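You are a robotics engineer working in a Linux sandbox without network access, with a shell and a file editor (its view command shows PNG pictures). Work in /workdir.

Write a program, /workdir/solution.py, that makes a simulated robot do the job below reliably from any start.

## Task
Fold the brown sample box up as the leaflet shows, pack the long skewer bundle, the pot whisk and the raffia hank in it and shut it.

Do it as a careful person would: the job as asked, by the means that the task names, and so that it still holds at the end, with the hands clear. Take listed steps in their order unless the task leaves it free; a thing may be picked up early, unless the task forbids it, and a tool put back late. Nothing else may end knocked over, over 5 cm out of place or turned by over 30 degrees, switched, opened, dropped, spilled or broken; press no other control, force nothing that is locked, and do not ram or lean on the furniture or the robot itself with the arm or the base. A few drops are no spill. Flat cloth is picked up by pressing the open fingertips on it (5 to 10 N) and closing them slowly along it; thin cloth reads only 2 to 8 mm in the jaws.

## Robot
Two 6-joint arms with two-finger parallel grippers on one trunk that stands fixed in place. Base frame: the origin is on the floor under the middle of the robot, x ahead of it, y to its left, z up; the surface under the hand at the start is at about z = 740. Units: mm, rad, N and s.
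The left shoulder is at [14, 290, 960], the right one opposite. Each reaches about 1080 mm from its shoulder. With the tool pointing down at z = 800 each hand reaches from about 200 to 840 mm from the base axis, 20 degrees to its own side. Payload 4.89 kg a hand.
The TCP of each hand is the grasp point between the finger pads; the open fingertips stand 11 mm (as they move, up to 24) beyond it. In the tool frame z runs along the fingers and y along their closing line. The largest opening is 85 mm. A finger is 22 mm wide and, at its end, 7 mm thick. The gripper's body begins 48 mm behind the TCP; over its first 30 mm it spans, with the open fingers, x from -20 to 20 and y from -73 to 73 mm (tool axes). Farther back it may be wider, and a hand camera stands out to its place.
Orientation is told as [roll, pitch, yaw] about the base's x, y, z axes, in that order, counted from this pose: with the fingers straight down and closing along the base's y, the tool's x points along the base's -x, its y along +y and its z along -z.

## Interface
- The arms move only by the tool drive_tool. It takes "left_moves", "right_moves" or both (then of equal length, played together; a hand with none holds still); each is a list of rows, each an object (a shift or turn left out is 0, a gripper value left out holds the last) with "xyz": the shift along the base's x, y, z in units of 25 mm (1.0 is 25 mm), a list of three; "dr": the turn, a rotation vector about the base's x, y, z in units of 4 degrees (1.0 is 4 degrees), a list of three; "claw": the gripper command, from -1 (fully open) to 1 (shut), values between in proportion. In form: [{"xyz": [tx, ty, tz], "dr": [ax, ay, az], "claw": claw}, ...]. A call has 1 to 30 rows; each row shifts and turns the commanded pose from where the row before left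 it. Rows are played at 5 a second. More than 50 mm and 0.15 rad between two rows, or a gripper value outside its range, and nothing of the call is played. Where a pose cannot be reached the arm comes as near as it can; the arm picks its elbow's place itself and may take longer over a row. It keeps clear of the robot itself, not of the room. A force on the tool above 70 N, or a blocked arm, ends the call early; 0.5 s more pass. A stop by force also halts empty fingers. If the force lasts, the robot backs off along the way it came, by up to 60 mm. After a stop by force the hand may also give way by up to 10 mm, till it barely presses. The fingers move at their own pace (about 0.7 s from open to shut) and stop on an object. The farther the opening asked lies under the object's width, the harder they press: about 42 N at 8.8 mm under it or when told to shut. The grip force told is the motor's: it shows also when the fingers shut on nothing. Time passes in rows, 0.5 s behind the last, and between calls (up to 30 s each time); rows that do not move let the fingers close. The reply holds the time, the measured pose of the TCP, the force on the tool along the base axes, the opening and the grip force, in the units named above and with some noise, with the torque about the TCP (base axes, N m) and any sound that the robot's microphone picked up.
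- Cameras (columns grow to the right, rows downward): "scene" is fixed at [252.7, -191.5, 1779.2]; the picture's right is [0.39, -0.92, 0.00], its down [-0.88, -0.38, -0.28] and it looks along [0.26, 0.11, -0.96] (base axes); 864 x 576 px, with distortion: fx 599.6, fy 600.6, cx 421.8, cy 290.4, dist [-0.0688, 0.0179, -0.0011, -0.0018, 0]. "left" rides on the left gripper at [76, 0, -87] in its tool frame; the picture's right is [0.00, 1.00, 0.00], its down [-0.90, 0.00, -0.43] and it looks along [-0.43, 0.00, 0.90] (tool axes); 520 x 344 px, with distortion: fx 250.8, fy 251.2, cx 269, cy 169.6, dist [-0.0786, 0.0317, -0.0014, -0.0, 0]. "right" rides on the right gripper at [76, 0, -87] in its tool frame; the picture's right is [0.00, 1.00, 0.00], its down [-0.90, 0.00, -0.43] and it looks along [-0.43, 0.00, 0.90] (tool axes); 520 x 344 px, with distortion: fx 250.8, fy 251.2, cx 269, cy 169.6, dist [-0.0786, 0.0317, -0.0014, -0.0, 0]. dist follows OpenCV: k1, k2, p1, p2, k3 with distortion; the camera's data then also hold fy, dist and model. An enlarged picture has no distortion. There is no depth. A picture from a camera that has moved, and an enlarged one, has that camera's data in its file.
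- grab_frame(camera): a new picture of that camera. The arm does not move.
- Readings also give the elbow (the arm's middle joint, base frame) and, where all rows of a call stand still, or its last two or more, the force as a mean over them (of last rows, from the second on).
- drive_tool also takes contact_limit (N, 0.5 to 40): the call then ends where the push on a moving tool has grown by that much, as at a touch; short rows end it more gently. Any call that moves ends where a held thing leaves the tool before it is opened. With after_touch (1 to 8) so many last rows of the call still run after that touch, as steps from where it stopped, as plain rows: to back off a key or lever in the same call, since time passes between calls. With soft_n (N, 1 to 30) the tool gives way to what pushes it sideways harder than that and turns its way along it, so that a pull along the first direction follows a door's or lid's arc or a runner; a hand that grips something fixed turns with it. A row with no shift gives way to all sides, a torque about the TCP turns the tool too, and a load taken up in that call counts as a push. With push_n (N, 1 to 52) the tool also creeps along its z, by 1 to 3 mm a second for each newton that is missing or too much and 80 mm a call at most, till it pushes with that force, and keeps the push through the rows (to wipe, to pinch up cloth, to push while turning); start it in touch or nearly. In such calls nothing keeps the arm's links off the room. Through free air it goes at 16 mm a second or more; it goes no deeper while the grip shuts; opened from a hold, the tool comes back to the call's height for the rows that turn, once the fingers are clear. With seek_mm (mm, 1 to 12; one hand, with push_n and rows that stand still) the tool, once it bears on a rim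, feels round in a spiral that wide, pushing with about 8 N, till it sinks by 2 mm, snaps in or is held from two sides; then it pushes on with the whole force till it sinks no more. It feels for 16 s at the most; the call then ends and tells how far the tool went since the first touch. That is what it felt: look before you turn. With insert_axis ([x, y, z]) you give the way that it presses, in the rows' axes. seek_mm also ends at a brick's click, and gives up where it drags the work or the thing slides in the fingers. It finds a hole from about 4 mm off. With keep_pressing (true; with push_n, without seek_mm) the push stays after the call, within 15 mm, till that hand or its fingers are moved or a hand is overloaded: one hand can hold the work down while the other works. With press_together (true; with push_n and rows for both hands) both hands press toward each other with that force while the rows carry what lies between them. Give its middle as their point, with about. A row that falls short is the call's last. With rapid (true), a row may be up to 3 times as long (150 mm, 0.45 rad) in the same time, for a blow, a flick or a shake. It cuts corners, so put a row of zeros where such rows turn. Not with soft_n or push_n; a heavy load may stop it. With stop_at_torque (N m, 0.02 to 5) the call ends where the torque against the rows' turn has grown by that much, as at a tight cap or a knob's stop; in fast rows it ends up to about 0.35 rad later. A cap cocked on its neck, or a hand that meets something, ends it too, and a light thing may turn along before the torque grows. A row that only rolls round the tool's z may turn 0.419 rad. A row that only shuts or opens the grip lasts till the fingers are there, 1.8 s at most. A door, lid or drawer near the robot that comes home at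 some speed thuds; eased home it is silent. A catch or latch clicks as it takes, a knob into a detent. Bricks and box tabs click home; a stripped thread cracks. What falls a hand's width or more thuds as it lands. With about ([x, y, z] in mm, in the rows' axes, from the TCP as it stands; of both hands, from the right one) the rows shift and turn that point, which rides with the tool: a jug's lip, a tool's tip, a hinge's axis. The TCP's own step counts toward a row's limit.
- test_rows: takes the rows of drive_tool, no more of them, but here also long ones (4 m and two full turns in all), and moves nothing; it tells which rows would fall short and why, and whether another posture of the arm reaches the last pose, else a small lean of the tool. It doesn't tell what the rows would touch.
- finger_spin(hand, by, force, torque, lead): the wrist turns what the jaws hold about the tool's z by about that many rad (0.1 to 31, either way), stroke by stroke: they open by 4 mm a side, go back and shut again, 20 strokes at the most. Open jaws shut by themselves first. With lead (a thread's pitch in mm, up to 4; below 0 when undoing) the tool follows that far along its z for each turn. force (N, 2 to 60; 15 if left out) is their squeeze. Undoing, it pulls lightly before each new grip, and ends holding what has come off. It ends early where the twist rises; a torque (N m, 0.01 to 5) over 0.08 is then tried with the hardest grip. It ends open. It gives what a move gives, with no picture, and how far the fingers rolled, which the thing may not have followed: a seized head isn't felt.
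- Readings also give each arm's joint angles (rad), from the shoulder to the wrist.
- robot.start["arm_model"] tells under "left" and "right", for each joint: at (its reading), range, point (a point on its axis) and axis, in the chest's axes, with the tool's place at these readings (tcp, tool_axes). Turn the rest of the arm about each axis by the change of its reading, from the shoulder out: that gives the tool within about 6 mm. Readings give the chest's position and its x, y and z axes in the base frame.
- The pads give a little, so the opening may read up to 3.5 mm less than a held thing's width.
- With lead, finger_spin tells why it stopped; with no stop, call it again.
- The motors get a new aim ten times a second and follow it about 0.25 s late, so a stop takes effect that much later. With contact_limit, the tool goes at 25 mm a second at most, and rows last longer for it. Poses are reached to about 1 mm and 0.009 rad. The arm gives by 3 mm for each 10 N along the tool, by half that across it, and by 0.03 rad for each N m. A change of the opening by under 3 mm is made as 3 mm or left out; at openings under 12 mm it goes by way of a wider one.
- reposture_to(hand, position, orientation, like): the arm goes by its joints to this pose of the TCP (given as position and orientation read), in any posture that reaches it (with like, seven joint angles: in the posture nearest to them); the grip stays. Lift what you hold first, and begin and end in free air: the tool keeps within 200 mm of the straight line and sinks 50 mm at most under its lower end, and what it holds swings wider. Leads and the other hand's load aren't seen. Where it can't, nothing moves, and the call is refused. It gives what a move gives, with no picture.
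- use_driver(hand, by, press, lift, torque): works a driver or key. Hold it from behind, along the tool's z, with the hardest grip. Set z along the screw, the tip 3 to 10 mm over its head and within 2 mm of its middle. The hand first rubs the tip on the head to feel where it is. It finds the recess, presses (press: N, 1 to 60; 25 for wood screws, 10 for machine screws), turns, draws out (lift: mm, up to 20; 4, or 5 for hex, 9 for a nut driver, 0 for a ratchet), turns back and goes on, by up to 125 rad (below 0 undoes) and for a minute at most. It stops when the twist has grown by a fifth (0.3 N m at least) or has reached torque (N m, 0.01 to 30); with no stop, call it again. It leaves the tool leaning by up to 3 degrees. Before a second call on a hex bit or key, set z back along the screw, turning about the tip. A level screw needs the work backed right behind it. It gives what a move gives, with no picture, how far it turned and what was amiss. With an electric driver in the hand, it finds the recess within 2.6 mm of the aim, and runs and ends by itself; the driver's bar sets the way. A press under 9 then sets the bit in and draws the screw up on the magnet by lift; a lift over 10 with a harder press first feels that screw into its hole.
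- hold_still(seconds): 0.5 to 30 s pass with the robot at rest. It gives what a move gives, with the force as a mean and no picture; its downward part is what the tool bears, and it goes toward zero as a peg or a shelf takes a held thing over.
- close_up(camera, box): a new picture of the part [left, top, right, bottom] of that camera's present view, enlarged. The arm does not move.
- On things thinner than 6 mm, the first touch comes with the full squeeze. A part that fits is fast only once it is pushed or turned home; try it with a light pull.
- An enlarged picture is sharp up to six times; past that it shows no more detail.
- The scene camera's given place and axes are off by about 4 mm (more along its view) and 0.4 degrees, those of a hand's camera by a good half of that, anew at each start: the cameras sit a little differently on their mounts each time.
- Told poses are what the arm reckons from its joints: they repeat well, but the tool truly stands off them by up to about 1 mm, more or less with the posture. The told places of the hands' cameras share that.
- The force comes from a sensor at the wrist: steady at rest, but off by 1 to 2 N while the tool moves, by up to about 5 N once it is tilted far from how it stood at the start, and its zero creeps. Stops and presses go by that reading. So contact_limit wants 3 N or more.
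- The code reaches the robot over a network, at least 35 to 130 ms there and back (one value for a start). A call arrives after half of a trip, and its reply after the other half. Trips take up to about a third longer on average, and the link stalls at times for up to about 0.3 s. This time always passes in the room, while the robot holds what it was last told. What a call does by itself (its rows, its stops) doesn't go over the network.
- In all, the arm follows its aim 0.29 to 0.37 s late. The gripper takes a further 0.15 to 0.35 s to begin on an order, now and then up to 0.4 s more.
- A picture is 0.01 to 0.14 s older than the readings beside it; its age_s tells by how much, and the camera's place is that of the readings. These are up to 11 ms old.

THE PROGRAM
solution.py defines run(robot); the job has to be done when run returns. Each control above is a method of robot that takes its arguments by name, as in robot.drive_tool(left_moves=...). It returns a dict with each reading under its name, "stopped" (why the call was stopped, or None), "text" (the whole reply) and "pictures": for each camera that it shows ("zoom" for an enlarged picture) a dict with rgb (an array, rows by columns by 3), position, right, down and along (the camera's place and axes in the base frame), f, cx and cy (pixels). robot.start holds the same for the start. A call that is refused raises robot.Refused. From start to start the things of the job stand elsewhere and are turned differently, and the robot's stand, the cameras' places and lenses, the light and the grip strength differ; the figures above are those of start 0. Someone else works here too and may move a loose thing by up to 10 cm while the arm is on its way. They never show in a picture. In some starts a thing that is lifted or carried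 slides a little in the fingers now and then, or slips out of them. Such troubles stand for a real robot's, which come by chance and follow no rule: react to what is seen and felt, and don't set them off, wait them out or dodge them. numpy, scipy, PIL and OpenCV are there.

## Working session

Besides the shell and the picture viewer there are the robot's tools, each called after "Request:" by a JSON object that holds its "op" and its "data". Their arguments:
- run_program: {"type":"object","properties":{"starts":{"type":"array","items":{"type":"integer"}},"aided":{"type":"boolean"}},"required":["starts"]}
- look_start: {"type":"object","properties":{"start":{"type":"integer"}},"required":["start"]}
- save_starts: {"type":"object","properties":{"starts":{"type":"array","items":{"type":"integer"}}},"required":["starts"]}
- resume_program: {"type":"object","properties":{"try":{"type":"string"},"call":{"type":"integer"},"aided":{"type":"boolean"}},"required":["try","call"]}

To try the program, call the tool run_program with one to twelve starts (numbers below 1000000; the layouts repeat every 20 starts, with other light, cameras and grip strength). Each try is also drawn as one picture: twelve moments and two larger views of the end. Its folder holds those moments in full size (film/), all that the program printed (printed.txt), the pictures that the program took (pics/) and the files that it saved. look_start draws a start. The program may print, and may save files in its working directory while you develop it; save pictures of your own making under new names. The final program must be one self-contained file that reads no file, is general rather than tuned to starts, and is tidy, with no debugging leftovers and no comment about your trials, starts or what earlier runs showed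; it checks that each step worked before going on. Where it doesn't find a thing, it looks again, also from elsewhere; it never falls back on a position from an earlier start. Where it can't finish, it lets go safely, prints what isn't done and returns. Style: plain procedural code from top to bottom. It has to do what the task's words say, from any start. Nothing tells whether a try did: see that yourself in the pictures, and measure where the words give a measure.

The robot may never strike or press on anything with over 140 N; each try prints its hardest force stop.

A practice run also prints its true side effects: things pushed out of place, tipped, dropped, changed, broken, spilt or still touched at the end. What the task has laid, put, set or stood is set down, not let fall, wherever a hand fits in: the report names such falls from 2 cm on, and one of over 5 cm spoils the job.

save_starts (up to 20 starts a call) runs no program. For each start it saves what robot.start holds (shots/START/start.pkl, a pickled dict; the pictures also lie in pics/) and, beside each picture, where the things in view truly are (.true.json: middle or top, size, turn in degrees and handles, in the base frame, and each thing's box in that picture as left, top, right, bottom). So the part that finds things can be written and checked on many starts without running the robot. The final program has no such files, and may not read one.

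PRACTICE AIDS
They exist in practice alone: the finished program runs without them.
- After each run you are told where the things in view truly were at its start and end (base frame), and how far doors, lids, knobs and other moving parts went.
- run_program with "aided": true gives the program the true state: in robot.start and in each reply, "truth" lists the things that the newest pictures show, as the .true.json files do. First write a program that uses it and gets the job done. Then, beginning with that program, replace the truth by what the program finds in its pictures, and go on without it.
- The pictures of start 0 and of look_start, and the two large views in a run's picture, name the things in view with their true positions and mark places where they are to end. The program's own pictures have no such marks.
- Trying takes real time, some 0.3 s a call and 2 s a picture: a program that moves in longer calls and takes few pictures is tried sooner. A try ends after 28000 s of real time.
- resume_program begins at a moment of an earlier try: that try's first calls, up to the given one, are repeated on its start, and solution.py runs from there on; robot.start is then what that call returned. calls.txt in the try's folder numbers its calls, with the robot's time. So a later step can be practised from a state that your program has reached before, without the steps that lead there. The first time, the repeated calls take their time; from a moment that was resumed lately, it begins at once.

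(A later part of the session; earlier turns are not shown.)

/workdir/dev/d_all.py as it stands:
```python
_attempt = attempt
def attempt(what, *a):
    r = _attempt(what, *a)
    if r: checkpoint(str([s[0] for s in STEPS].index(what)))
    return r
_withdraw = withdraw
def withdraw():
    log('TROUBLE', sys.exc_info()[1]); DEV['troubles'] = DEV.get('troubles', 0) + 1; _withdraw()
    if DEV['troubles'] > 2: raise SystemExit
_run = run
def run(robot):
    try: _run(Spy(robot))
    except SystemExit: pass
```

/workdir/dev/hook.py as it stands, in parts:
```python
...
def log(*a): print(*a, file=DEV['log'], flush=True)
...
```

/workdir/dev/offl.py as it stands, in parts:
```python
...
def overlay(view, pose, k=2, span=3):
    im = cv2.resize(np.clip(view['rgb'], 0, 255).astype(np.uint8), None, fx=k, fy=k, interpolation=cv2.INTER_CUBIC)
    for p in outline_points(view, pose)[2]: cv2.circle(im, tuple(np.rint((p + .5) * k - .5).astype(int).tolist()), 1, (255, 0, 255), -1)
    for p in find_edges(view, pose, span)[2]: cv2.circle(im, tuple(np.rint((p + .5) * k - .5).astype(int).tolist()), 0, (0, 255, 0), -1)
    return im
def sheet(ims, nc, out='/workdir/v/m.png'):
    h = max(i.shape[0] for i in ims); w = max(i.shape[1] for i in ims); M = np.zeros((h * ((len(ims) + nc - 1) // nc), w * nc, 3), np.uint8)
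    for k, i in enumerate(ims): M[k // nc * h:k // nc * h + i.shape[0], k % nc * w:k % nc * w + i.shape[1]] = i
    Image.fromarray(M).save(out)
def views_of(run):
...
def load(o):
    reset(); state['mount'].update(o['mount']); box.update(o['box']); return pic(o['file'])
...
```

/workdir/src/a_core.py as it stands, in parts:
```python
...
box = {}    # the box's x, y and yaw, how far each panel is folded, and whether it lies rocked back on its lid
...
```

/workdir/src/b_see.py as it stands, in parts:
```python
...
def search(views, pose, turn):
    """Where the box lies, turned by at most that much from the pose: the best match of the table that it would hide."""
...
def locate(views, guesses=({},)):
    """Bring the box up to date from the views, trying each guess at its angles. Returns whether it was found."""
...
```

```bash
cd /workdir; python3 - <<'E'
import glob,re
for d in sorted(glob.glob('runs/05[1-9]_*')+glob.glob('runs/049_*')):
    try: L=open(d+'/log.txt').read().splitlines()
    except: continue
    for i,l in enumerate(L):
        if 'tuck_front' in l and 'tuck_front' not in L[i-1]:
            m=re.search(r'err (\S+) (.*)',L[i-1])
            f=lambda s:re.sub(r'.*R\(','(',s).split('|')[0]+' '+' '.join(re.findall(r'(?:FW|WT|IW)=\d+',s))
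            print(d[5:],m.group(1) if m else '',m.group(2) if m else '','|',f(L[i+2]),'|',f(L[i+3]))
E
```

```text
049_start101 0.3,-0.2,-0.3 FW=51(52) WT=50(56) IW=10(1) | (-59.4,-50.6,34.9) F(1,-1,3) w42.0  FW=90 WT=87 IW=5 | (-59.4,-58.3,12.6) F(1,-2,7) w25.2/6N  WT=98 IW=51
049_start102 -0.9,-1.1,-0.2 FW=52(52) WT=51(56) IW=8(1) | (-59.3,-49.9,34.6) F(1,-4,2) w39.6  FW=91 WT=86 IW=5 | (-58.6,-57.1,13.5) F(-1,1,0) w26.1/4N  WT=98 IW=48
049_start103 -0.2,1.1,0.3 FW=51(52) WT=51(56) IW=9(1) | (-63.3,-51.6,33.9) F(2,-6,-0) w45.1/12N  FW=85 | (-63.2,-58.8,21.4) F(-5,-8,25) w34.7/19N  FW=89 WT=49
049_start103 -0.1,0.5,0.1 FW=51(52) WT=50(52) IW=5(0) | (-62.2,-50.0,34.9) F(1,-3,3) w41.7  FW=91 WT=86 | (-61.5,-57.5,16.2) F(-1,-6,13) w27.2/6N  WT=98 IW=42
049_start104 1.6,-0.9,0.4 FW=52(52) WT=57(56) IW=-0(1) | (-59.4,-50.4,34.6) F(0,0,1) w42.5  FW=90 WT=87 IW=5 | (-59.7,-56.8,12.0) F(4,0,0) w26.3  WT=97 IW=50
049_start105 -0.5,0.4,-0.1 FW=52(52) WT=57(56) IW=1(1) | (-57.8,-49.9,35.4) F(1,-4,4) w41.5  FW=91 WT=85 IW=5 | (-57.7,-57.1,15.8) F(0,-5,11) w27.6/7N  WT=98 IW=42
049_start109 -0.9,2.6,0.0 FW=47(52) WT=54(56) IW=11(1) | (-60.0,-51.2,35.0) F(0,-7,2) w40.8  FW=91 WT=86 IW=4 | (-59.5,-58.4,17.7) F(-1,-10,14) w27.6/9N  WT=99 IW=38
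049_start118 0.7,3.0,-0.0 FW=50(52) WT=42(56) IW=3(1) | (-60.2,-52.5,35.2) F(1,-3,0) w40.6  FW=91 WT=86 IW=5 | (-60.3,-61.9,13.2) F(-2,-18,11) w22.1/24N  WT=98 IW=54
051_start124 0.4,0.6,0.2 FW=51(52) WT=50(56) IW=10(1) | (-60.8,-50.4,35.5) F(2,-2,0) w41.3  FW=91 WT=85 IW=5 | (-60.6,-57.4,16.0) F(-2,-7,14) w27.2/7N  WT=98 IW=42
051_start125 -1.0,0.1,0.0 FW=50(52) WT=50(56) IW=10(1) | (-61.3,-52.0,35.2) F(0,-5,3) w46.9/12N  FW=81 WT=70 IW=3 | (-61.0,-56.9,19.7) F(-2,-1,16) w46.9/20N  FW=74 WT=98 IW=8
051_start125 -0.8,0.9,0.0 FW=49(52) WT=51(49) IW=9(8) | (-60.5,-51.3,33.8) F(1,-0,3) w39.9  FW=91 WT=81 IW=13 | (-60.2,-58.0,14.0) F(1,-1,10) w26.7/5N  WT=99 IW=45
051_start126 0.4,2.4,0.0 FW=49(52) WT=52(56) IW=10(1) | (-61.0,-50.6,35.5) F(0,-1,1) w41.4  FW=91 WT=85 IW=5 | (-59.7,-57.9,16.4) F(-0,-7,15) w27.7/7N  WT=99 IW=40
051_start127 -2.2,0.6,-0.3 FW=51(52) WT=51(56) IW=9(1) | (-58.9,-51.0,33.8) F(1,-4,1) w39.2  FW=91 WT=88 IW=5 | (-58.4,-57.8,15.0) F(-2,-4,11) w26.4/6N  WT=99 IW=44
051_start128 -0.1,0.1,0.2 FW=52(52) WT=57(56) IW=1(1) | (-59.7,-50.6,35.5) F(-0,-7,5) w41.2  FW=91 WT=85 IW=4 | (-59.0,-57.3,16.6) F(0,-9,13) w28.1/8N  WT=98 IW=40
051_start130 0.2,0.4,-0.1 FW=51(52) WT=50(56) IW=9(1) | (-60.8,-51.5,35.0) F(3,-2,3) w42.3  FW=89 WT=87 IW=5 | (-60.1,-58.3,15.2) F(0,-2,10) w25.2/4N  WT=98 IW=47
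051_start132 0.0,0.1,0.3 FW=52(52) WT=57(56) IW=0(1) | (-60.1,-50.0,34.0) F(1,-2,1) w41.0  FW=91 WT=87 IW=5 | (-60.5,-57.0,14.3) F(-1,-2,9) w27.7/5N  WT=98 IW=44
051_start132 0.1,0.5,-0.2 FW=54(52) WT=54(58) IW=63(54) | (-59.5,-50.4,33.5) F(2,-4,-0) w41.8  FW=89 | (-59.8,-57.2,12.7) F(-1,-4,6) w26.3  FW=90 WT=78 IW=70
051_start138 -0.1,0.4,0.0 FW=52(52) WT=57(56) IW=1(1) | (-61.6,-50.8,34.4) F(2,-2,3) w40.2  FW=91 WT=87 IW=5 | (-61.0,-57.8,13.4) F(1,-1,6) w26.9  WT=98 IW=46
054_start123 0.2,-0.4,-0.1 FW=52(52) WT=57(56) IW=1(1) | (-60.7,-50.2,34.7) F(1,-2,2) w41.6  FW=90 WT=86 IW=5 | (-60.2,-57.3,15.6) F(-0,-4,10) w26.4/5N  WT=99 IW=44
054_start126 0.0,2.4,-0.2 FW=49(52) WT=52(56) IW=10(1) | (-61.4,-51.6,35.5) F(0,-0,0) w41.4  FW=91 WT=84 IW=5 | (-60.0,-59.2,16.6) F(-0,-9,15) w27.4/9N  WT=98 IW=41
054_start131 0.4,-0.9,0.4 FW=52(52) WT=57(56) IW=0(1) | (-61.1,-49.9,34.6) F(-0,-1,3) w41.7  FW=89 WT=88 IW=5 | (-60.6,-56.8,13.9) F(0,1,7) w26.7/5N  WT=98 IW=45
054_start131 0.2,-1.0,0.2 FW=54(52) WT=56(57) IW=65(63) | (-61.0,-51.0,33.2) F(-0,-4,1) w41.1  FW=86 | (-60.9,-56.9,10.9) F(-0,-1,3) w25.5  FW=89 WT=74 IW=78
054_start133 -0.0,0.1,0.2 FW=51(52) WT=58(56) IW=1(3) | (-60.5,-51.4,34.7) F(2,-1,3) w42.2  FW=88 WT=87 IW=7 | (-61.1,-58.1,11.1) F(-2,1,3) w25.2/5N  WT=98 IW=52
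054_start134 1.2,0.2,-0.1 FW=52(52) WT=50(56) IW=9(1) | (-61.1,-50.3,33.5) F(2,-1,1) w40.3  FW=91 WT=88 IW=5 | (-60.7,-57.5,14.7) F(0,-3,10) w25.9/6N  WT=99 IW=45
054_start135 -0.9,0.7,-0.5 FW=51(52) WT=53(56) IW=6(1) | (-58.0,-52.2,34.1) F(0,-6,0) w44.9/14N  FW=84 | (-57.8,-59.2,21.9) F(-6,-10,26) w32.8/18N  FW=90 WT=44
054_start135 -0.7,1.1,0.0 FW=51(52) WT=55(52) IW=-1(0) | (-60.9,-51.1,34.4) F(0,-2,3) w40.2  FW=91 WT=87 | (-60.3,-58.5,16.9) F(-1,-6,14) w26.1/6N  WT=99 IW=43
054_start136 -0.6,3.7,-0.2 FW=51(52) WT=41(56) IW=1(1) | (-61.6,-52.2,35.0) F(0,-10,3) w41.0/5N  FW=91 WT=85 IW=4 | (-61.0,-59.9,16.2) F(-1,-11,12) w28.1/8N  WT=99 IW=40
054_start137 0.4,0.6,-0.0 FW=51(52) WT=50(56) IW=9(1) | (-58.9,-50.1,35.4) F(-0,-3,2) w40.9  FW=91 WT=85 IW=5 | (-58.3,-58.8,15.4) F(-2,-13,14) w23.6/17N  WT=98 IW=50
054_start139 -0.1,-0.6,-0.2 FW=51(52) WT=50(56) IW=10(1) | (-59.4,-50.4,33.7) F(1,-2,3) w40.8  FW=91 WT=87 IW=5 | (-59.9,-59.1,13.9) F(-1,3,0) w26.5  FW=88 WT=97 IW=50
054_start140 0.1,2.8,0.2 FW=52(52) WT=40(56) IW=1(1) | (-61.5,-52.0,35.6) F(0,-8,3) w41.6  FW=91 WT=85 IW=4 | (-60.8,-59.2,15.5) F(-1,-10,11) w28.0/8N  WT=99 IW=41
059_start141 0.1,-0.0,0.3 FW=51(52) WT=51(56) IW=9(1) | (-60.7,-50.3,34.2) F(1,-1,1) w40.5  FW=91 WT=87 IW=5 | (-60.4,-57.1,14.8) F(0,-1,10) w27.2/4N  WT=99 IW=43
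059_start144 0.0,-0.7,-0.3 FW=53(52) WT=53(56) IW=4(1) | (-62.6,-52.9,33.6) F(-2,-6,1) w42.9/9N  FW=82 WT=53 | (-61.6,-59.1,23.4) F(-4,-8,31) w32.5/24N  FW=89 WT=45
059_start144 0.8,-1.1,0.1 FW=52(52) WT=56(55) IW=0(1) | (-62.2,-49.8,33.6) F(-1,-1,3) w42.9  FW=90 WT=88 | (-61.6,-56.3,13.4) F(-0,-1,9) w25.5  WT=98 IW=48
059_start145 -0.8,0.5,-0.3 FW=52(52) WT=57(56) IW=1(1) | (-59.5,-50.6,34.9) F(-1,-2,2) w40.3  FW=91 WT=86 IW=5 | (-59.0,-57.7,17.6) F(-0,-6,14) w26.4/7N  WT=99 IW=41
059_start152 -0.5,-0.3,-0.3 FW=51(52) WT=57(56) IW=1(1) | (-58.3,-49.8,34.3) F(-0,-5,4) w41.1  FW=91 WT=87 IW=5 | (-57.6,-57.2,15.8) F(1,-6,12) w26.5/7N  WT=99 IW=44
059_start153 -1.0,0.0,-0.2 FW=51(52) WT=50(56) IW=10(1) | (-58.9,-50.1,34.0) F(2,-2,3) w41.6  FW=91 WT=87 IW=5 | (-58.6,-57.7,13.9) F(-1,-3,10) w26.2/5N  WT=98 IW=45
059_start154 -0.3,-0.5,0.2 FW=52(52) WT=57(56) IW=1(1) | (-60.3,-49.9,34.5) F(1,-1,2) w42.1  FW=90 WT=86 IW=5 | (-60.3,-56.8,14.9) F(-0,-3,12) w26.6/5N  WT=99 IW=43
059_start156 -1.0,0.6,0.0 FW=51(52) WT=57(56) IW=1(1) | (-62.1,-50.4,33.9) F(-0,-9,3) w39.2/6N  FW=91 WT=87 IW=5 | (-61.4,-56.9,16.8) F(-0,-9,16) w27.4/8N  WT=99 IW=40
059_start157 0.6,-0.6,0.2 FW=52(52) WT=57(56) IW=1(1) | (-60.6,-120.0,49.8) F(-0,-3,-3) w44.6   | (-60.2,-50.1,34.6) F(0,-3,1) w41.6  FW=91 WT=86 IW=5
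059_start158 0.3,1.1,0.0 FW=51(52) WT=50(56) IW=9(1) | (-58.8,-50.8,35.6) F(1,-3,0) w41.1  FW=91 WT=85 IW=5 | (-58.1,-58.2,17.7) F(-1,-7,14) w26.9/6N  WT=98 IW=40
059_start159 -0.4,0.1,-0.3 FW=51(52) WT=50(56) IW=11(1) | (-63.3,-50.7,33.9) F(-0,-2,2) w40.0  FW=91 WT=88 IW=5 | (-62.7,-58.2,14.8) F(1,-4,12) w25.7/6N  WT=99 IW=46
```

```bash
cd /workdir; for s in 141 144 145 156 158 153 154 157; do echo == $s; awk '/checkpoint 7 /,/checkpoint 11 /' runs/059_start$s/log.txt | grep -E "LOCATE|checkpoint|reach|gap" | cut -c1-150 | sed 's/LOCATE//' | head -30; done 2>/dev/null | head -90
```

```text
== 141
== checkpoint 7 call 205 t=540.3
  [207]  True 1.00 at 516.5,148.5,-2.4 err 0.7,-1.5,0.4 BW=41(42) OL=0
  [209]  True 1.00 at 515.3,149.8,-2.6 err -0.4,-0.2,0.2 
  [213]  True 1.00 at 516.3,149.9,-2.4 err 0.0,-15.5,0.4 BW=37(38) OL=1
  [215]  True 1.00 at 516.0,151.1,-2.7 err -0.3,-14.1,0.1 
  [219]  True 1.00 at 516.5,150.5,-2.4 err 1.2,-8.8,1.8 FWG=0(0)
  [230]  True 1.00 at 516.6,150.6,-2.4 err 0.6,-10.1,1.2 FWG=97(96)
== checkpoint 8 call 231 t=608.2
  [233]  True 1.00 at 516.4,151.0,-2.4 err 0.4,-9.7,1.2 BW=37(38) OL=1
  [235]  True 0.99 at 515.7,148.1,-2.3 err -1.5,-12.2,-1.4 
  [239]  True 1.00 at 516.1,150.9,-2.4 err -0.5,-15.0,-0.1 NW=-2(0)
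  [249]  True 1.00 at 516.9,151.1,-2.4 err -0.8,-15.1,-0.1 NW=98(97)
== checkpoint 9 call 250 t=658.4
  [252]  True 1.00 at 517.1,150.6,-2.4 err -0.5,-15.4,-0.1 BW=37(38) OL=1
  [254]  True 1.00 at 517.5,151.6,-2.5 err 0.5,-9.1,1.2 
  [258]  True 1.00 at 519.1,152.0,-2.2 err 2.1,-8.7,1.5 FLA=0(23)
  [267]  True 1.00 at 518.9,153.0,-2.3 err 1.9,-7.7,1.3 FLA=77(75)
== checkpoint 10 call 268 t=712.7
  [270]  True 1.00 at 517.2,153.4,-2.4 err 0.6,-7.3,1.3 BW=36(38) OL=1
  [272]  True 0.98 at 516.3,147.4,-2.3 err -1.1,-18.8,0.0 
  [277]  True 1.00 at 516.9,146.3,-2.3 err 0.9,-1.7,-0.1 BW=40(41) OL=0
== checkpoint 11 call 277 t=740.2
== 144
== checkpoint 7 call 233 t=620.9
  [235]  True 1.00 at 474.4,132.0,-0.8 err 2.8,-0.0,0.2 BW=39(41) OL=0
  [237]  True 1.00 at 472.3,131.8,-1.3 err 0.6,-0.2,-0.3 
  [241]  True 1.00 at 474.0,134.3,-0.9 err 2.0,-12.7,0.1 BW=37(37) OL=1
  [243]  True 1.00 at 474.3,135.9,-1.1 err 2.5,-11.1,-0.1 
  [247]  True 1.00 at 474.8,134.8,-0.9 err 3.8,-6.8,1.7 FWG=50(0)
  [254]  True 1.00 at 474.8,134.5,-1.0 err 3.6,-7.5,1.5 FWG=100(96)
== checkpoint 8 call 255 t=678.9
  [257]  True 1.00 at 474.5,134.7,-1.0 err 3.4,-6.9,1.6 BW=37(37) OL=1
  [259]  True 0.98 at 472.8,121.2,-1.4 err 0.5,-20.2,-1.7 
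  [261]  True 0.96 at 473.0,122.1,-1.3 err 0.7,-19.3,-1.6 
  [265]  True 0.98 at 471.1,132.5,-1.3 err -0.7,-14.5,-0.3 NW=-4(0)
  [275]  True 0.99 at 471.5,132.8,-1.4 err -0.4,-15.1,-0.2 NW=99(97)
== checkpoint 9 call 276 t=732.0
  [278]  True 1.00 at 474.1,134.0,-1.0 err 2.3,-13.8,0.1 BW=37(37) OL=1
  [280]  True 1.00 at 474.6,136.6,-1.1 err 2.7,-11.4,-0.1 
  [284]  True 1.00 at 474.9,136.3,-1.0 err 3.0,-11.7,0.0 FLA=46(22)
  [290]  True 1.00 at 475.7,134.9,-0.8 err 3.8,-13.1,0.2 FLA=73(73)
== checkpoint 10 call 291 t=777.8
  [293]  True 0.90 at 474.3,137.5,-1.0 err 2.7,-9.6,0.3 BW=36(37) OL=1
  [295]  True 0.97 at 472.9,121.6,-1.3 err 1.3,-25.6,-0.1 
  [297]  True 0.94 at 472.5,122.9,-1.4 err 0.8,-20.8,-0.2 
  [302]  True 1.00 at 471.9,122.3,-1.3 err 2.9,-0.7,0.5 BW=38(41) OL=0
== checkpoint 11 call 302 t=808.4
== 145
== checkpoint 7 call 187 t=488.5
  [189]  True 1.00 at 467.6,217.7,0.2 err 0.8,-0.3,0.2 BW=40(41) OL=0
  [191]  True 1.00 at 466.4,218.4,-0.1 err -0.3,0.4,-0.1 
  [195]  True 1.00 at 467.4,220.1,0.2 err 0.4,-12.9,0.2 BW=38(38) OL=1
  [197]  True 1.00 at 467.3,220.8,0.0 err 0.4,-12.2,0.0 
  [201]  True 1.00 at 468.1,220.3,0.2 err 1.4,-7.5,1.5 FWG=-2(0)
  [211]  True 1.00 at 467.9,220.5,0.1 err 1.3,-7.3,1.4 FWG=97(96)
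== checkpoint 8 call 212 t=553.8
  [214]  True 1.00 at 467.9,220.6,0.2 err 1.3,-7.2,1.4 BW=37(38) OL=1
  [216]  True 0.99 at 466.8,215.0,-0.1 err -0.9,-13.0,-1.6 
  [220]  True 1.00 at 466.0,218.4,-0.0 err -1.1,-15.6,-0.0 NW=-2(0)
[229] look:433 R(-116.5,179.4,120.4) F(-0,0,0) w30.1 |d 2.2,12.1,0.0 tilt38  // right hand out of reach, approached as far as the arm can: row 3 (row 
  [230]  True 0.93 at 470.1,218.3,1.2 err 1.8,-12.2,1.2 NW=106(92)
== checkpoint 9 call 231 t=602.7
  [233]  True 0.86 at 469.2,220.4,0.3 err 1.1,-13.6,0.3 BW=37(38) OL=1
  [235]  True 0.86 at 469.0,221.9,0.2 err 0.9,-12.1,0.2 
  [239]  True 0.70 at 469.2,221.5,0.2 err 1.6,-7.0,1.6 FLA=-1(22)
  [248]  False 0.68 at 469.2,221.5,0.2 err 1.6,-7.0,1.6 FLA=-1(72)
  [250]  True 1.00 at 468.8,222.1,0.3 err 1.2,-6.3,1.7 FLA=73(72)
== checkpoint 10 call 251 t=663.6
  [253]  True 0.83 at 469.1,223.1,0.2 err 1.5,-5.4,1.5 BW=37(38) OL=1
  [255]  True 0.98 at 467.6,216.0,0.1 err -0.6,-18.4,0.0 
  [260]  True 0.97 at 469.7,215.3,0.4 err 0.7,-0.7,0.4 BW=39(41) OL=0
== checkpoint 11 call 260 t=692.5
== 156
== checkpoint 7 call 190 t=491.1
  [192]  True 1.00 at 470.3,147.3,-3.8 err -1.1,-1.9,0.1 BW=41(42) OL=0
  [194]  True 1.00 at 470.8,149.7,-3.9 err -0.5,0.4,0.1 
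  [198]  True 1.00 at 470.3,148.8,-3.9 err -2.0,-15.9,-0.0 BW=36(38) OL=1
  [200]  True 1.00 at 470.4,149.8,-3.9 err -1.9,-14.8,-0.1 
  [204]  True 1.00 at 470.7,149.3,-3.8 err -0.9,-9.8,1.4 FWG=-1(0)
  [214]  True 1.00 at 470.3,149.3,-3.9 err -1.0,-10.0,1.3 FWG=96(95)
== checkpoint 8 call 215 t=555.0
  [217]  True 1.00 at 470.1,149.6,-3.9 err -1.1,-9.8,1.3 BW=36(38) OL=1
  [220]  True 0.99 at 470.7,147.9,-3.8 err -1.9,-11.7,-1.3 
  [224]  True 1.00 at 470.5,150.5,-3.9 err -2.2,-14.9,0.0 NW=-2(0)
  [234]  True 1.00 at 471.6,150.8,-3.8 err -2.1,-14.6,0.0 NW=97(96)
== checkpoint 9 call 235 t=606.0
  [237]  True 1.00 at 471.4,149.7,-3.8 err -2.2,-15.7,0.1 BW=37(38) OL=1
  [239]  True 1.00 at 471.5,150.6,-3.9 err -1.1,-9.0,1.5 
  [243]  True 1.00 at 471.8,150.8,-3.7 err -0.8,-8.9,1.7 FLA=1(22)
```

```bash
cd /workdir; awk '/checkpoint 8 /,/checkpoint 11 /' runs/059_start145/log.txt | cut -c1-250; sed -n 229p runs/059_start145/calls.txt | cut -c1-300; cat dev/offl.py; cat dev/dry.py; cat dev/d_res.py
```

```text
== checkpoint 8 call 212 t=553.8
[213] look:433 L(-0.2,222.3,281.4) F(-1,-0,-1) w85.2 |d -1.3,7.3,-1.4 tilt37 
  [214] LOCATE True 1.00 at 467.9,220.6,0.2 err 1.3,-7.2,1.4 BW=37(38) OL=1
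[215] hover:449 L(61.9,194.3,54.4) F(-2,-2,0) w0.0/29N R(-10.5,-220.9,280.8) F(-0,0,0) w85.2 |d -0.1,7.4,1.3 tilt37 
  [216] LOCATE True 0.99 at 466.8,215.0,-0.1 err -0.9,-13.0,-1.6 
[217] hold_down:633 L(62.2,194.1,8.1) F(-5,-3,5) w0.0/31N |d 0.9,13.0,1.6 tilt37 
[218] keep_pressing:615 L(62.0,194.1,7.5) F(-8,-8,42) w0.0/31N |d 0.9,13.4,1.5 tilt38 
[219] look:433 R(-0.7,66.3,282.0) F(0,-0,0) w85.2 |d 0.3,19.0,0.1 tilt38 
  [220] LOCATE True 1.00 at 466.0,218.4,-0.0 err -1.1,-15.6,-0.0 NW=-2(0)
[221] prise:659 R(-108.9,179.7,12.3) F(-0,0,1) w70.4 |d 1.2,12.1,0.0 tilt38 
[222] prise:661 R(-99.5,180.5,3.1) F(-18,-2,4) w72.8/10N |d 1.2,12.1,0.0 tilt38 
[223] prise:664 R(-87.0,180.3,26.9) F(-11,0,6) w71.9/7N |d 2.2,11.9,0.2 tilt38 NW=54
[224] prise:665 R(-109.3,180.3,10.1) F(0,0,0) w70.4 |d 2.2,12.1,0.0 tilt38 NW=24
[225] fold_over:676 R(-76.2,180.0,23.4) F(-4,1,-1) w70.7 |d 2.2,12.1,0.0 tilt38 NW=79
[226] fold_over:679 R(-69.0,180.1,11.3) F(-0,-1,4) w30.1 |d 2.2,12.1,0.0 tilt38 NW=160
[227] fold_over:679 R(-69.0,180.1,11.3) F(-0,-1,5) w30.1 |d 2.2,12.1,0.0 tilt38 
[228] fold_over:681 R(-116.2,180.0,46.6) F(-0,0,-0) w30.1 |d 2.2,12.1,0.0 tilt38 NW=92
[229] look:433 R(-116.5,179.4,120.4) F(-0,0,0) w30.1 |d 2.2,12.1,0.0 tilt38  // right hand out of reach, approached as far as the arm can: row 3 (row 3: the arm would mee
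  [230] LOCATE True 0.93 at 470.1,218.3,1.2 err 1.8,-12.2,1.2 NW=106(92)
[231] let_go:640 L(61.8,189.3,24.6) F(-3,-1,0) w0.0/30N |d -1.8,12.2,-1.2 tilt37 
== checkpoint 9 call 231 t=602.7
[232] look:433 L(0.3,224.2,281.9) F(-1,-0,-1) w85.2 |d -2.0,15.7,-1.2 tilt37 
  [233] LOCATE True 0.86 at 469.2,220.4,0.3 err 1.1,-13.6,0.3 BW=37(38) OL=1
[234] hover:449 L(-10.4,320.0,278.9) F(-1,-1,-1) w85.2 R(-37.8,144.1,52.8) F(-1,1,0) w0.0/33N |d -1.1,13.6,-0.3 tilt37 
  [235] LOCATE True 0.86 at 469.0,221.9,0.2 err 0.9,-12.1,0.2 
[236] hold_down:633 R(-38.4,144.6,6.0) F(-1,1,0) w0.0/33N |d -1.4,6.5,-1.6 tilt37 
[237] keep_pressing:615 R(-38.6,144.6,3.2) F(-6,-11,43) w0.0/33N |d -1.4,6.5,-1.6 tilt38 
[238] look:433 L(-0.5,222.0,281.8) F(-1,-0,-0) w85.2 |d -1.4,6.5,-1.6 tilt38 
  [239] LOCATE True 0.70 at 469.2,221.5,0.2 err 1.6,-7.0,1.6 FLA=-1(22)
[240] prise:659 L(14.2,238.0,10.8) F(-1,-1,-0) w70.4 |d -1.6,7.0,-1.6 tilt38 
[241] prise:661 L(14.4,224.1,3.7) F(-2,10,5) w71.9/7N |d -1.6,7.0,-1.6 tilt38 
[242] prise:664 L(14.3,209.1,21.6) F(0,4,-3) w70.7 |d -1.6,7.0,-1.6 tilt38 FLA=68
[243] prise:665 L(14.3,238.3,8.8) F(-1,-1,-0) w70.4 |d -1.6,7.0,-1.6 tilt38 FLA=32
[244] fold_over:676 L(14.4,204.0,23.3) F(-1,4,-4) w70.7 |d -1.6,7.0,-1.6 tilt38 FLA=79
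[245] fold_over:679 L(14.5,204.6,20.1) F(-2,2,6) w30.4 |d -1.6,7.0,-1.6 tilt38 FLA=129
[246] fold_over:681 L(14.0,244.6,45.8) F(-1,-1,-1) w30.1 |d -1.6,7.0,-1.6 tilt38 FLA=72
[247] look:433 L(-0.3,222.6,281.1) F(-1,-1,-1) w85.2 |d -1.6,7.0,-1.6 tilt38 
  [248] LOCATE False 0.68 at 469.2,221.5,0.2 err 1.6,-7.0,1.6 FLA=-1(72)
[249] look:433 L(-50.4,222.1,360.7) F(-0,0,-1) w85.2 |d -1.6,7.0,-1.6 tilt38 
  [250] LOCATE True 1.00 at 468.8,222.1,0.3 err 1.2,-6.3,1.7 FLA=73(72)
[251] let_go:640 R(-39.4,144.5,9.1) F(-1,1,0) w0.0/32N |d -1.2,6.3,-1.7 tilt37 
== checkpoint 10 call 251 t=663.6
[252] look:433 L(-1.1,225.5,282.0) F(-1,-1,-1) w85.2 |d -1.2,6.3,-1.7 tilt37 
  [253] LOCATE True 0.83 at 469.1,223.1,0.2 err 1.5,-5.4,1.5 BW=37(38) OL=1
[254] hover:449 L(-1.2,249.9,44.5) F(-2,-2,0) w30.4 R(-9.8,-219.7,280.9) F(-0,0,0) w85.2 |d -0.9,11.3,-0.1 tilt37 
  [255] LOCATE True 0.98 at 467.6,216.0,0.1 err -0.6,-18.4,0.0 
[256] stand_up:920 L(-0.7,239.9,12.4) F(-2,-2,0) w2.8/35N |d 0.8,15.6,0.1 tilt37 
[257] stand_up:922 L(-0.7,190.6,121.3) F(-0,1,-1) w2.8/35N |d 1.2,-0.0,0.1 BW=41 FLA=67
[258] stand_up:923 L(-1.2,175.0,155.9) F(-0,1,-2) w30.1 |d 1.2,-0.0,0.1 
[259] look:433 L(-0.4,226.0,281.2) F(-1,-0,-1) w85.2 |d 1.4,-0.0,-0.1 
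  [260] LOCATE True 0.97 at 469.7,215.3,0.4 err 0.7,-0.7,0.4 BW=39(41) OL=0
== checkpoint 11 call 260 t=692.5
229 599.8 s drive_tool
import sys, json, pickle, glob, time
from PIL import Image
for f in sorted(glob.glob('/workdir/src/[a-z]_*.py')): exec(compile(open(f).read(), f, 'exec'))
np.set_printoptions(suppress=True, precision=2, linewidth=200)
class Fake:
    def __init__(s, pics): s.p = pics
    def grab_frame(s, camera): return {'pictures': s.p}
def reset():
    state.setdefault('gain', {'left': 1., 'right': 1., 'scene': 1.}); state.update(clicks=0, rise={'left':0.,'right':0.}, mount={c: np.zeros(6) for c in ('left', 'right', 'scene')}); box.clear(); box.update({n: 0. for n in PANELS}, x=0., y=0., yaw=0.); box['on lid'] = 0
def shot(i):
    s = pickle.load(open(f'/workdir/shots/{i}/start.pkl', 'rb')); state['robot'] = Fake(s['pictures']); reset()
    T = {}
    for c in ('scene', 'left', 'right'):
        for t in json.load(open(f'/workdir/shots/{i}/pics/000_{c}.true.json'))['things']: T[t['name'].replace('brown sample box ', '')] = t
    return {c: snap(c) for c in ('scene', 'left', 'right')}, T
def pic(path):
    c = json.load(open(path.replace('.png', '.json'))); c['rgb'] = np.array(Image.open(path).convert('RGB'))
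    cam = path[:-4].split('_')[-1]; state['robot'] = Fake({cam: c}); return snap(cam)
def overlay(view, pose, k=2, span=3):
    im = cv2.resize(np.clip(view['rgb'], 0, 255).astype(np.uint8), None, fx=k, fy=k, interpolation=cv2.INTER_CUBIC)
    for p in outline_points(view, pose)[2]: cv2.circle(im, tuple(np.rint((p + .5) * k - .5).astype(int).tolist()), 1, (255, 0, 255), -1)
    for p in find_edges(view, pose, span)[2]: cv2.circle(im, tuple(np.rint((p + .5) * k - .5).astype(int).tolist()), 0, (0, 255, 0), -1)
    return im
def sheet(ims, nc, out='/workdir/v/m.png'):
    h = max(i.shape[0] for i in ims); w = max(i.shape[1] for i in ims); M = np.zeros((h * ((len(ims) + nc - 1) // nc), w * nc, 3), np.uint8)
    for k, i in enumerate(ims): M[k // nc * h:k // nc * h + i.shape[0], k % nc * w:k % nc * w + i.shape[1]] = i
    Image.fromarray(M).save(out)
def views_of(run):
    d = glob.glob(f'/workdir/runs/{run}*')[0]; out = []
    fs = [f for f in sorted(glob.glob(d + '/pics/*.png'), key=lambda f: int(f.split('/')[-1].split('_')[0])) if not f.split('/')[-1].startswith('000')]
    with open(d + '/views.pkl', 'rb') as f:
        while True:
            try: out.append(pickle.load(f))
            except EOFError: break
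    for o, f in zip(out, fs[len(fs) - len(out):]): o['file'] = f
    return out
def load(o):
    reset(); state['mount'].update(o['mount']); box.update(o['box']); return pic(o['file'])
SHORT = {'left side': 'near side', 'right side': 'far side', 'left front ear': 'near front ear', 'right front ear': 'far front ear', 'left back ear': 'near back ear', 'right back ear': 'far back ear', 'front wall': 'front wall', 'wall top': 'wall top', 'inner wall': 'inner wall', 'back wall': 'back wall', 'lid': 'lid', 'left lid wing': 'near wing', 'right lid wing': 'far wing', 'lid flap': 'flap'}
def truth(o):
    p = dict(o['box']); p.update({SHORT[n]: t['now'] for n, t in o['TR'].items() if n in SHORT})
    if o['true']: p.update(x=o['true'][0], y=o['true'][1], yaw=o['true'][2])
    return p
"""kinematic dry run: prints hand clearances"""
import os; os.chdir('/tmp')
exec(open('/workdir/dev/offl.py').read()); exec(open('/workdir/dev/hook.py').read())
def log(*a): print(' ', where(), *a)
reset(); box.update(x=float(sys.argv[1]) if sys.argv[1:] else 500., y=float(sys.argv[2]) if sys.argv[1:] else 150.); DEV['split'] = False
FAR = {}; state['berth'] = at(0, 0, 0)
def stretch(h, p, A):
    s = SIDE[h]; w = p - A[:, 2] * 241.8 - (60, 420 * s, 960); r = np.hypot(*w[:2]); a = math.atan2(w[1], w[0]) + s * math.asin(min(1, 133.3 / r))
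    e = np.array([math.cos(a), math.sin(a), 0]); n = np.cross(UP, e); a5 = unit(np.cross(A[:, 2], n)); w = w - 100 * a5
    return math.hypot(w @ e, w[2])
class R:
    p = {'left': high_pose('left')[:2], 'right': high_pose('right')[:2]}; t = 0
    def drive_tool(s, **kw):
        r = {'stopped': None, 'text': 'heard: click, click', 't': 0}; s.t += .6
        for h in SIDE:
            p, A = s.p[h]
            for row in kw.get(h + '_moves', []):
                p = p + 25 * np.array(row.get('xyz', (0, 0, 0))); A = cv2.Rodrigues(np.radians(4. * np.array(row.get('dr', (0, 0, 0)))))[0] @ A
                d = stretch(h, p, A)
                if box['on lid'] and 'claw' in row:
                    _, P, N = _ns['_model']((1 - row['claw']) * 42.5); P = P @ A.T + p; fr = panel_frames(box)
                    for name, slab in SLABS:
                        if name.split()[-1] in ('wing', 'lid', 'flap') or name == 'back wall': continue
                        Q = (P - fr[name][1]) @ fr[name][0]; g = np.linalg.norm(np.maximum(np.maximum(slab.min(0) - Q, Q - slab.max(0)), 0), axis=1)
                        if g.min() < 25 and 'stand_up' not in where(): k = f'{h[0]} {where()} {name}/{N[g.argmin()]}'; FAR[k] = min(FAR.get(k, 99), round(g.min()))
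                if d > 790: k = h[0] + ' ' + where(); FAR[k] = max(FAR.get(k, 0), round(d))
            s.p[h] = p, A
            r.update({h + '_position': p, h + '_orientation': Rotation.from_matrix(A @ TOOL_DOWN).as_euler('xyz'), h + '_contact_force': [0, 0, 40], h + '_opening': 20, h + '_finger_force': 30})
        s.t += .2 * max(len(kw.get(h + '_moves', [])) for h in SIDE)
        return r
state['robot'] = rb = R(); state['reply'] = rb.drive_tool()
for h in SIDE: state[h] = high_pose(h)
def snap(h): return None
seq = {}
def locate(views, guesses=({},)):
    ks = list(guesses[0])
    if ks:
        k = ks[0]; n = seq[k] = seq.get(k, -1) + 1
        if k == 'front wall': box.update(zip(ks, [(0, 0, 0), (1, 21, 0), (52, 55, 0), (90, 90, 90), (90, 90, 90)][n]))
        elif k == 'back wall':
            n = seq[ks[1]] = seq.get(ks[1], -1) + 1; T = float(os.environ.get('BW', 40))
            if ks[1] == 'on lid': box['on lid'] = [0, 1, 1, 1, 1, 0][n]
            else: box[k], box['lid'] = [(0, 0), (T, 0), (48, 45), (88, 80), (88, 92)][n]
        elif k.endswith(' ear'): box[k] = 90
        else: box[k] = ([0, 24, 24, 75] if k == 'flap' else [0, 95])[n]
    return True
def where():
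    f = sys._getframe(2); out = []
    while f:
        if f.f_code.co_name not in ('drive', 'move', 'pace', '<module>', 'drive_tool', 'travel'): out.append(f"{f.f_code.co_name}:{f.f_lineno}")
        f = f.f_back
    return '<'.join(o.split(':')[0] for o in out[:3])
done = set()
def spot_good(view, name, place, reach, height=19.):
    if name in done or reach == 21: done.add(name); return at(0, GOODS[name][1], 0), 0
    return None if reach == 130 else (np.array([400, -150, 740.]), 75)
for what, step, *a in STEPS[1:]:
    step(*a)
    if FAR: print(what, FAR); FAR.clear()
print('time', round(rb.t), '(reach limit 817)')
exec(open('/workdir/dev/d_all.py').read())
DEV['troubles'] = 2
def run(robot):
    global STEPS
    STEPS = STEPS[:12]
    try: resume_steps(robot, '054_start140', '5', 6)
    except SystemExit: pass
```

```bash
cd /workdir; python3 - <<'E'
exec(open('dev/offl.py').read())
V=[o for o in views_of('059_start145') if o['n'] in (230,233,239,248,250,253)]
ims=[]
for o in V:
    v=load(o); 
    g=[{'flap':a} for a in range(0,110,5)] if o['n'] in (239,248,250) else ({},)
    ok=locate([v],g); print(o['n'],ok,{k:round(box[k]) for k in ('x','y','flap','back wall','near wing')})
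    ims.append(cv2.resize(overlay(v,box),None,fx=.75,fy=.75,interpolation=cv2.INTER_AREA))
sheet(ims,2)
E
```

```text
230 False {'x': 466, 'y': 218, 'flap': 22, 'back wall': 39, 'near wing': -2}
233 True {'x': 469, 'y': 220, 'flap': 22, 'back wall': 37, 'near wing': 106}
239 True {'x': 469, 'y': 221, 'flap': -1, 'back wall': 39, 'near wing': 106}
248 False {'x': 469, 'y': 221, 'flap': -1, 'back wall': 39, 'near wing': 106}
250 True {'x': 469, 'y': 222, 'flap': 73, 'back wall': 37, 'near wing': 106}
253 True {'x': 469, 'y': 223, 'flap': 73, 'back wall': 37, 'near wing': 106}
```

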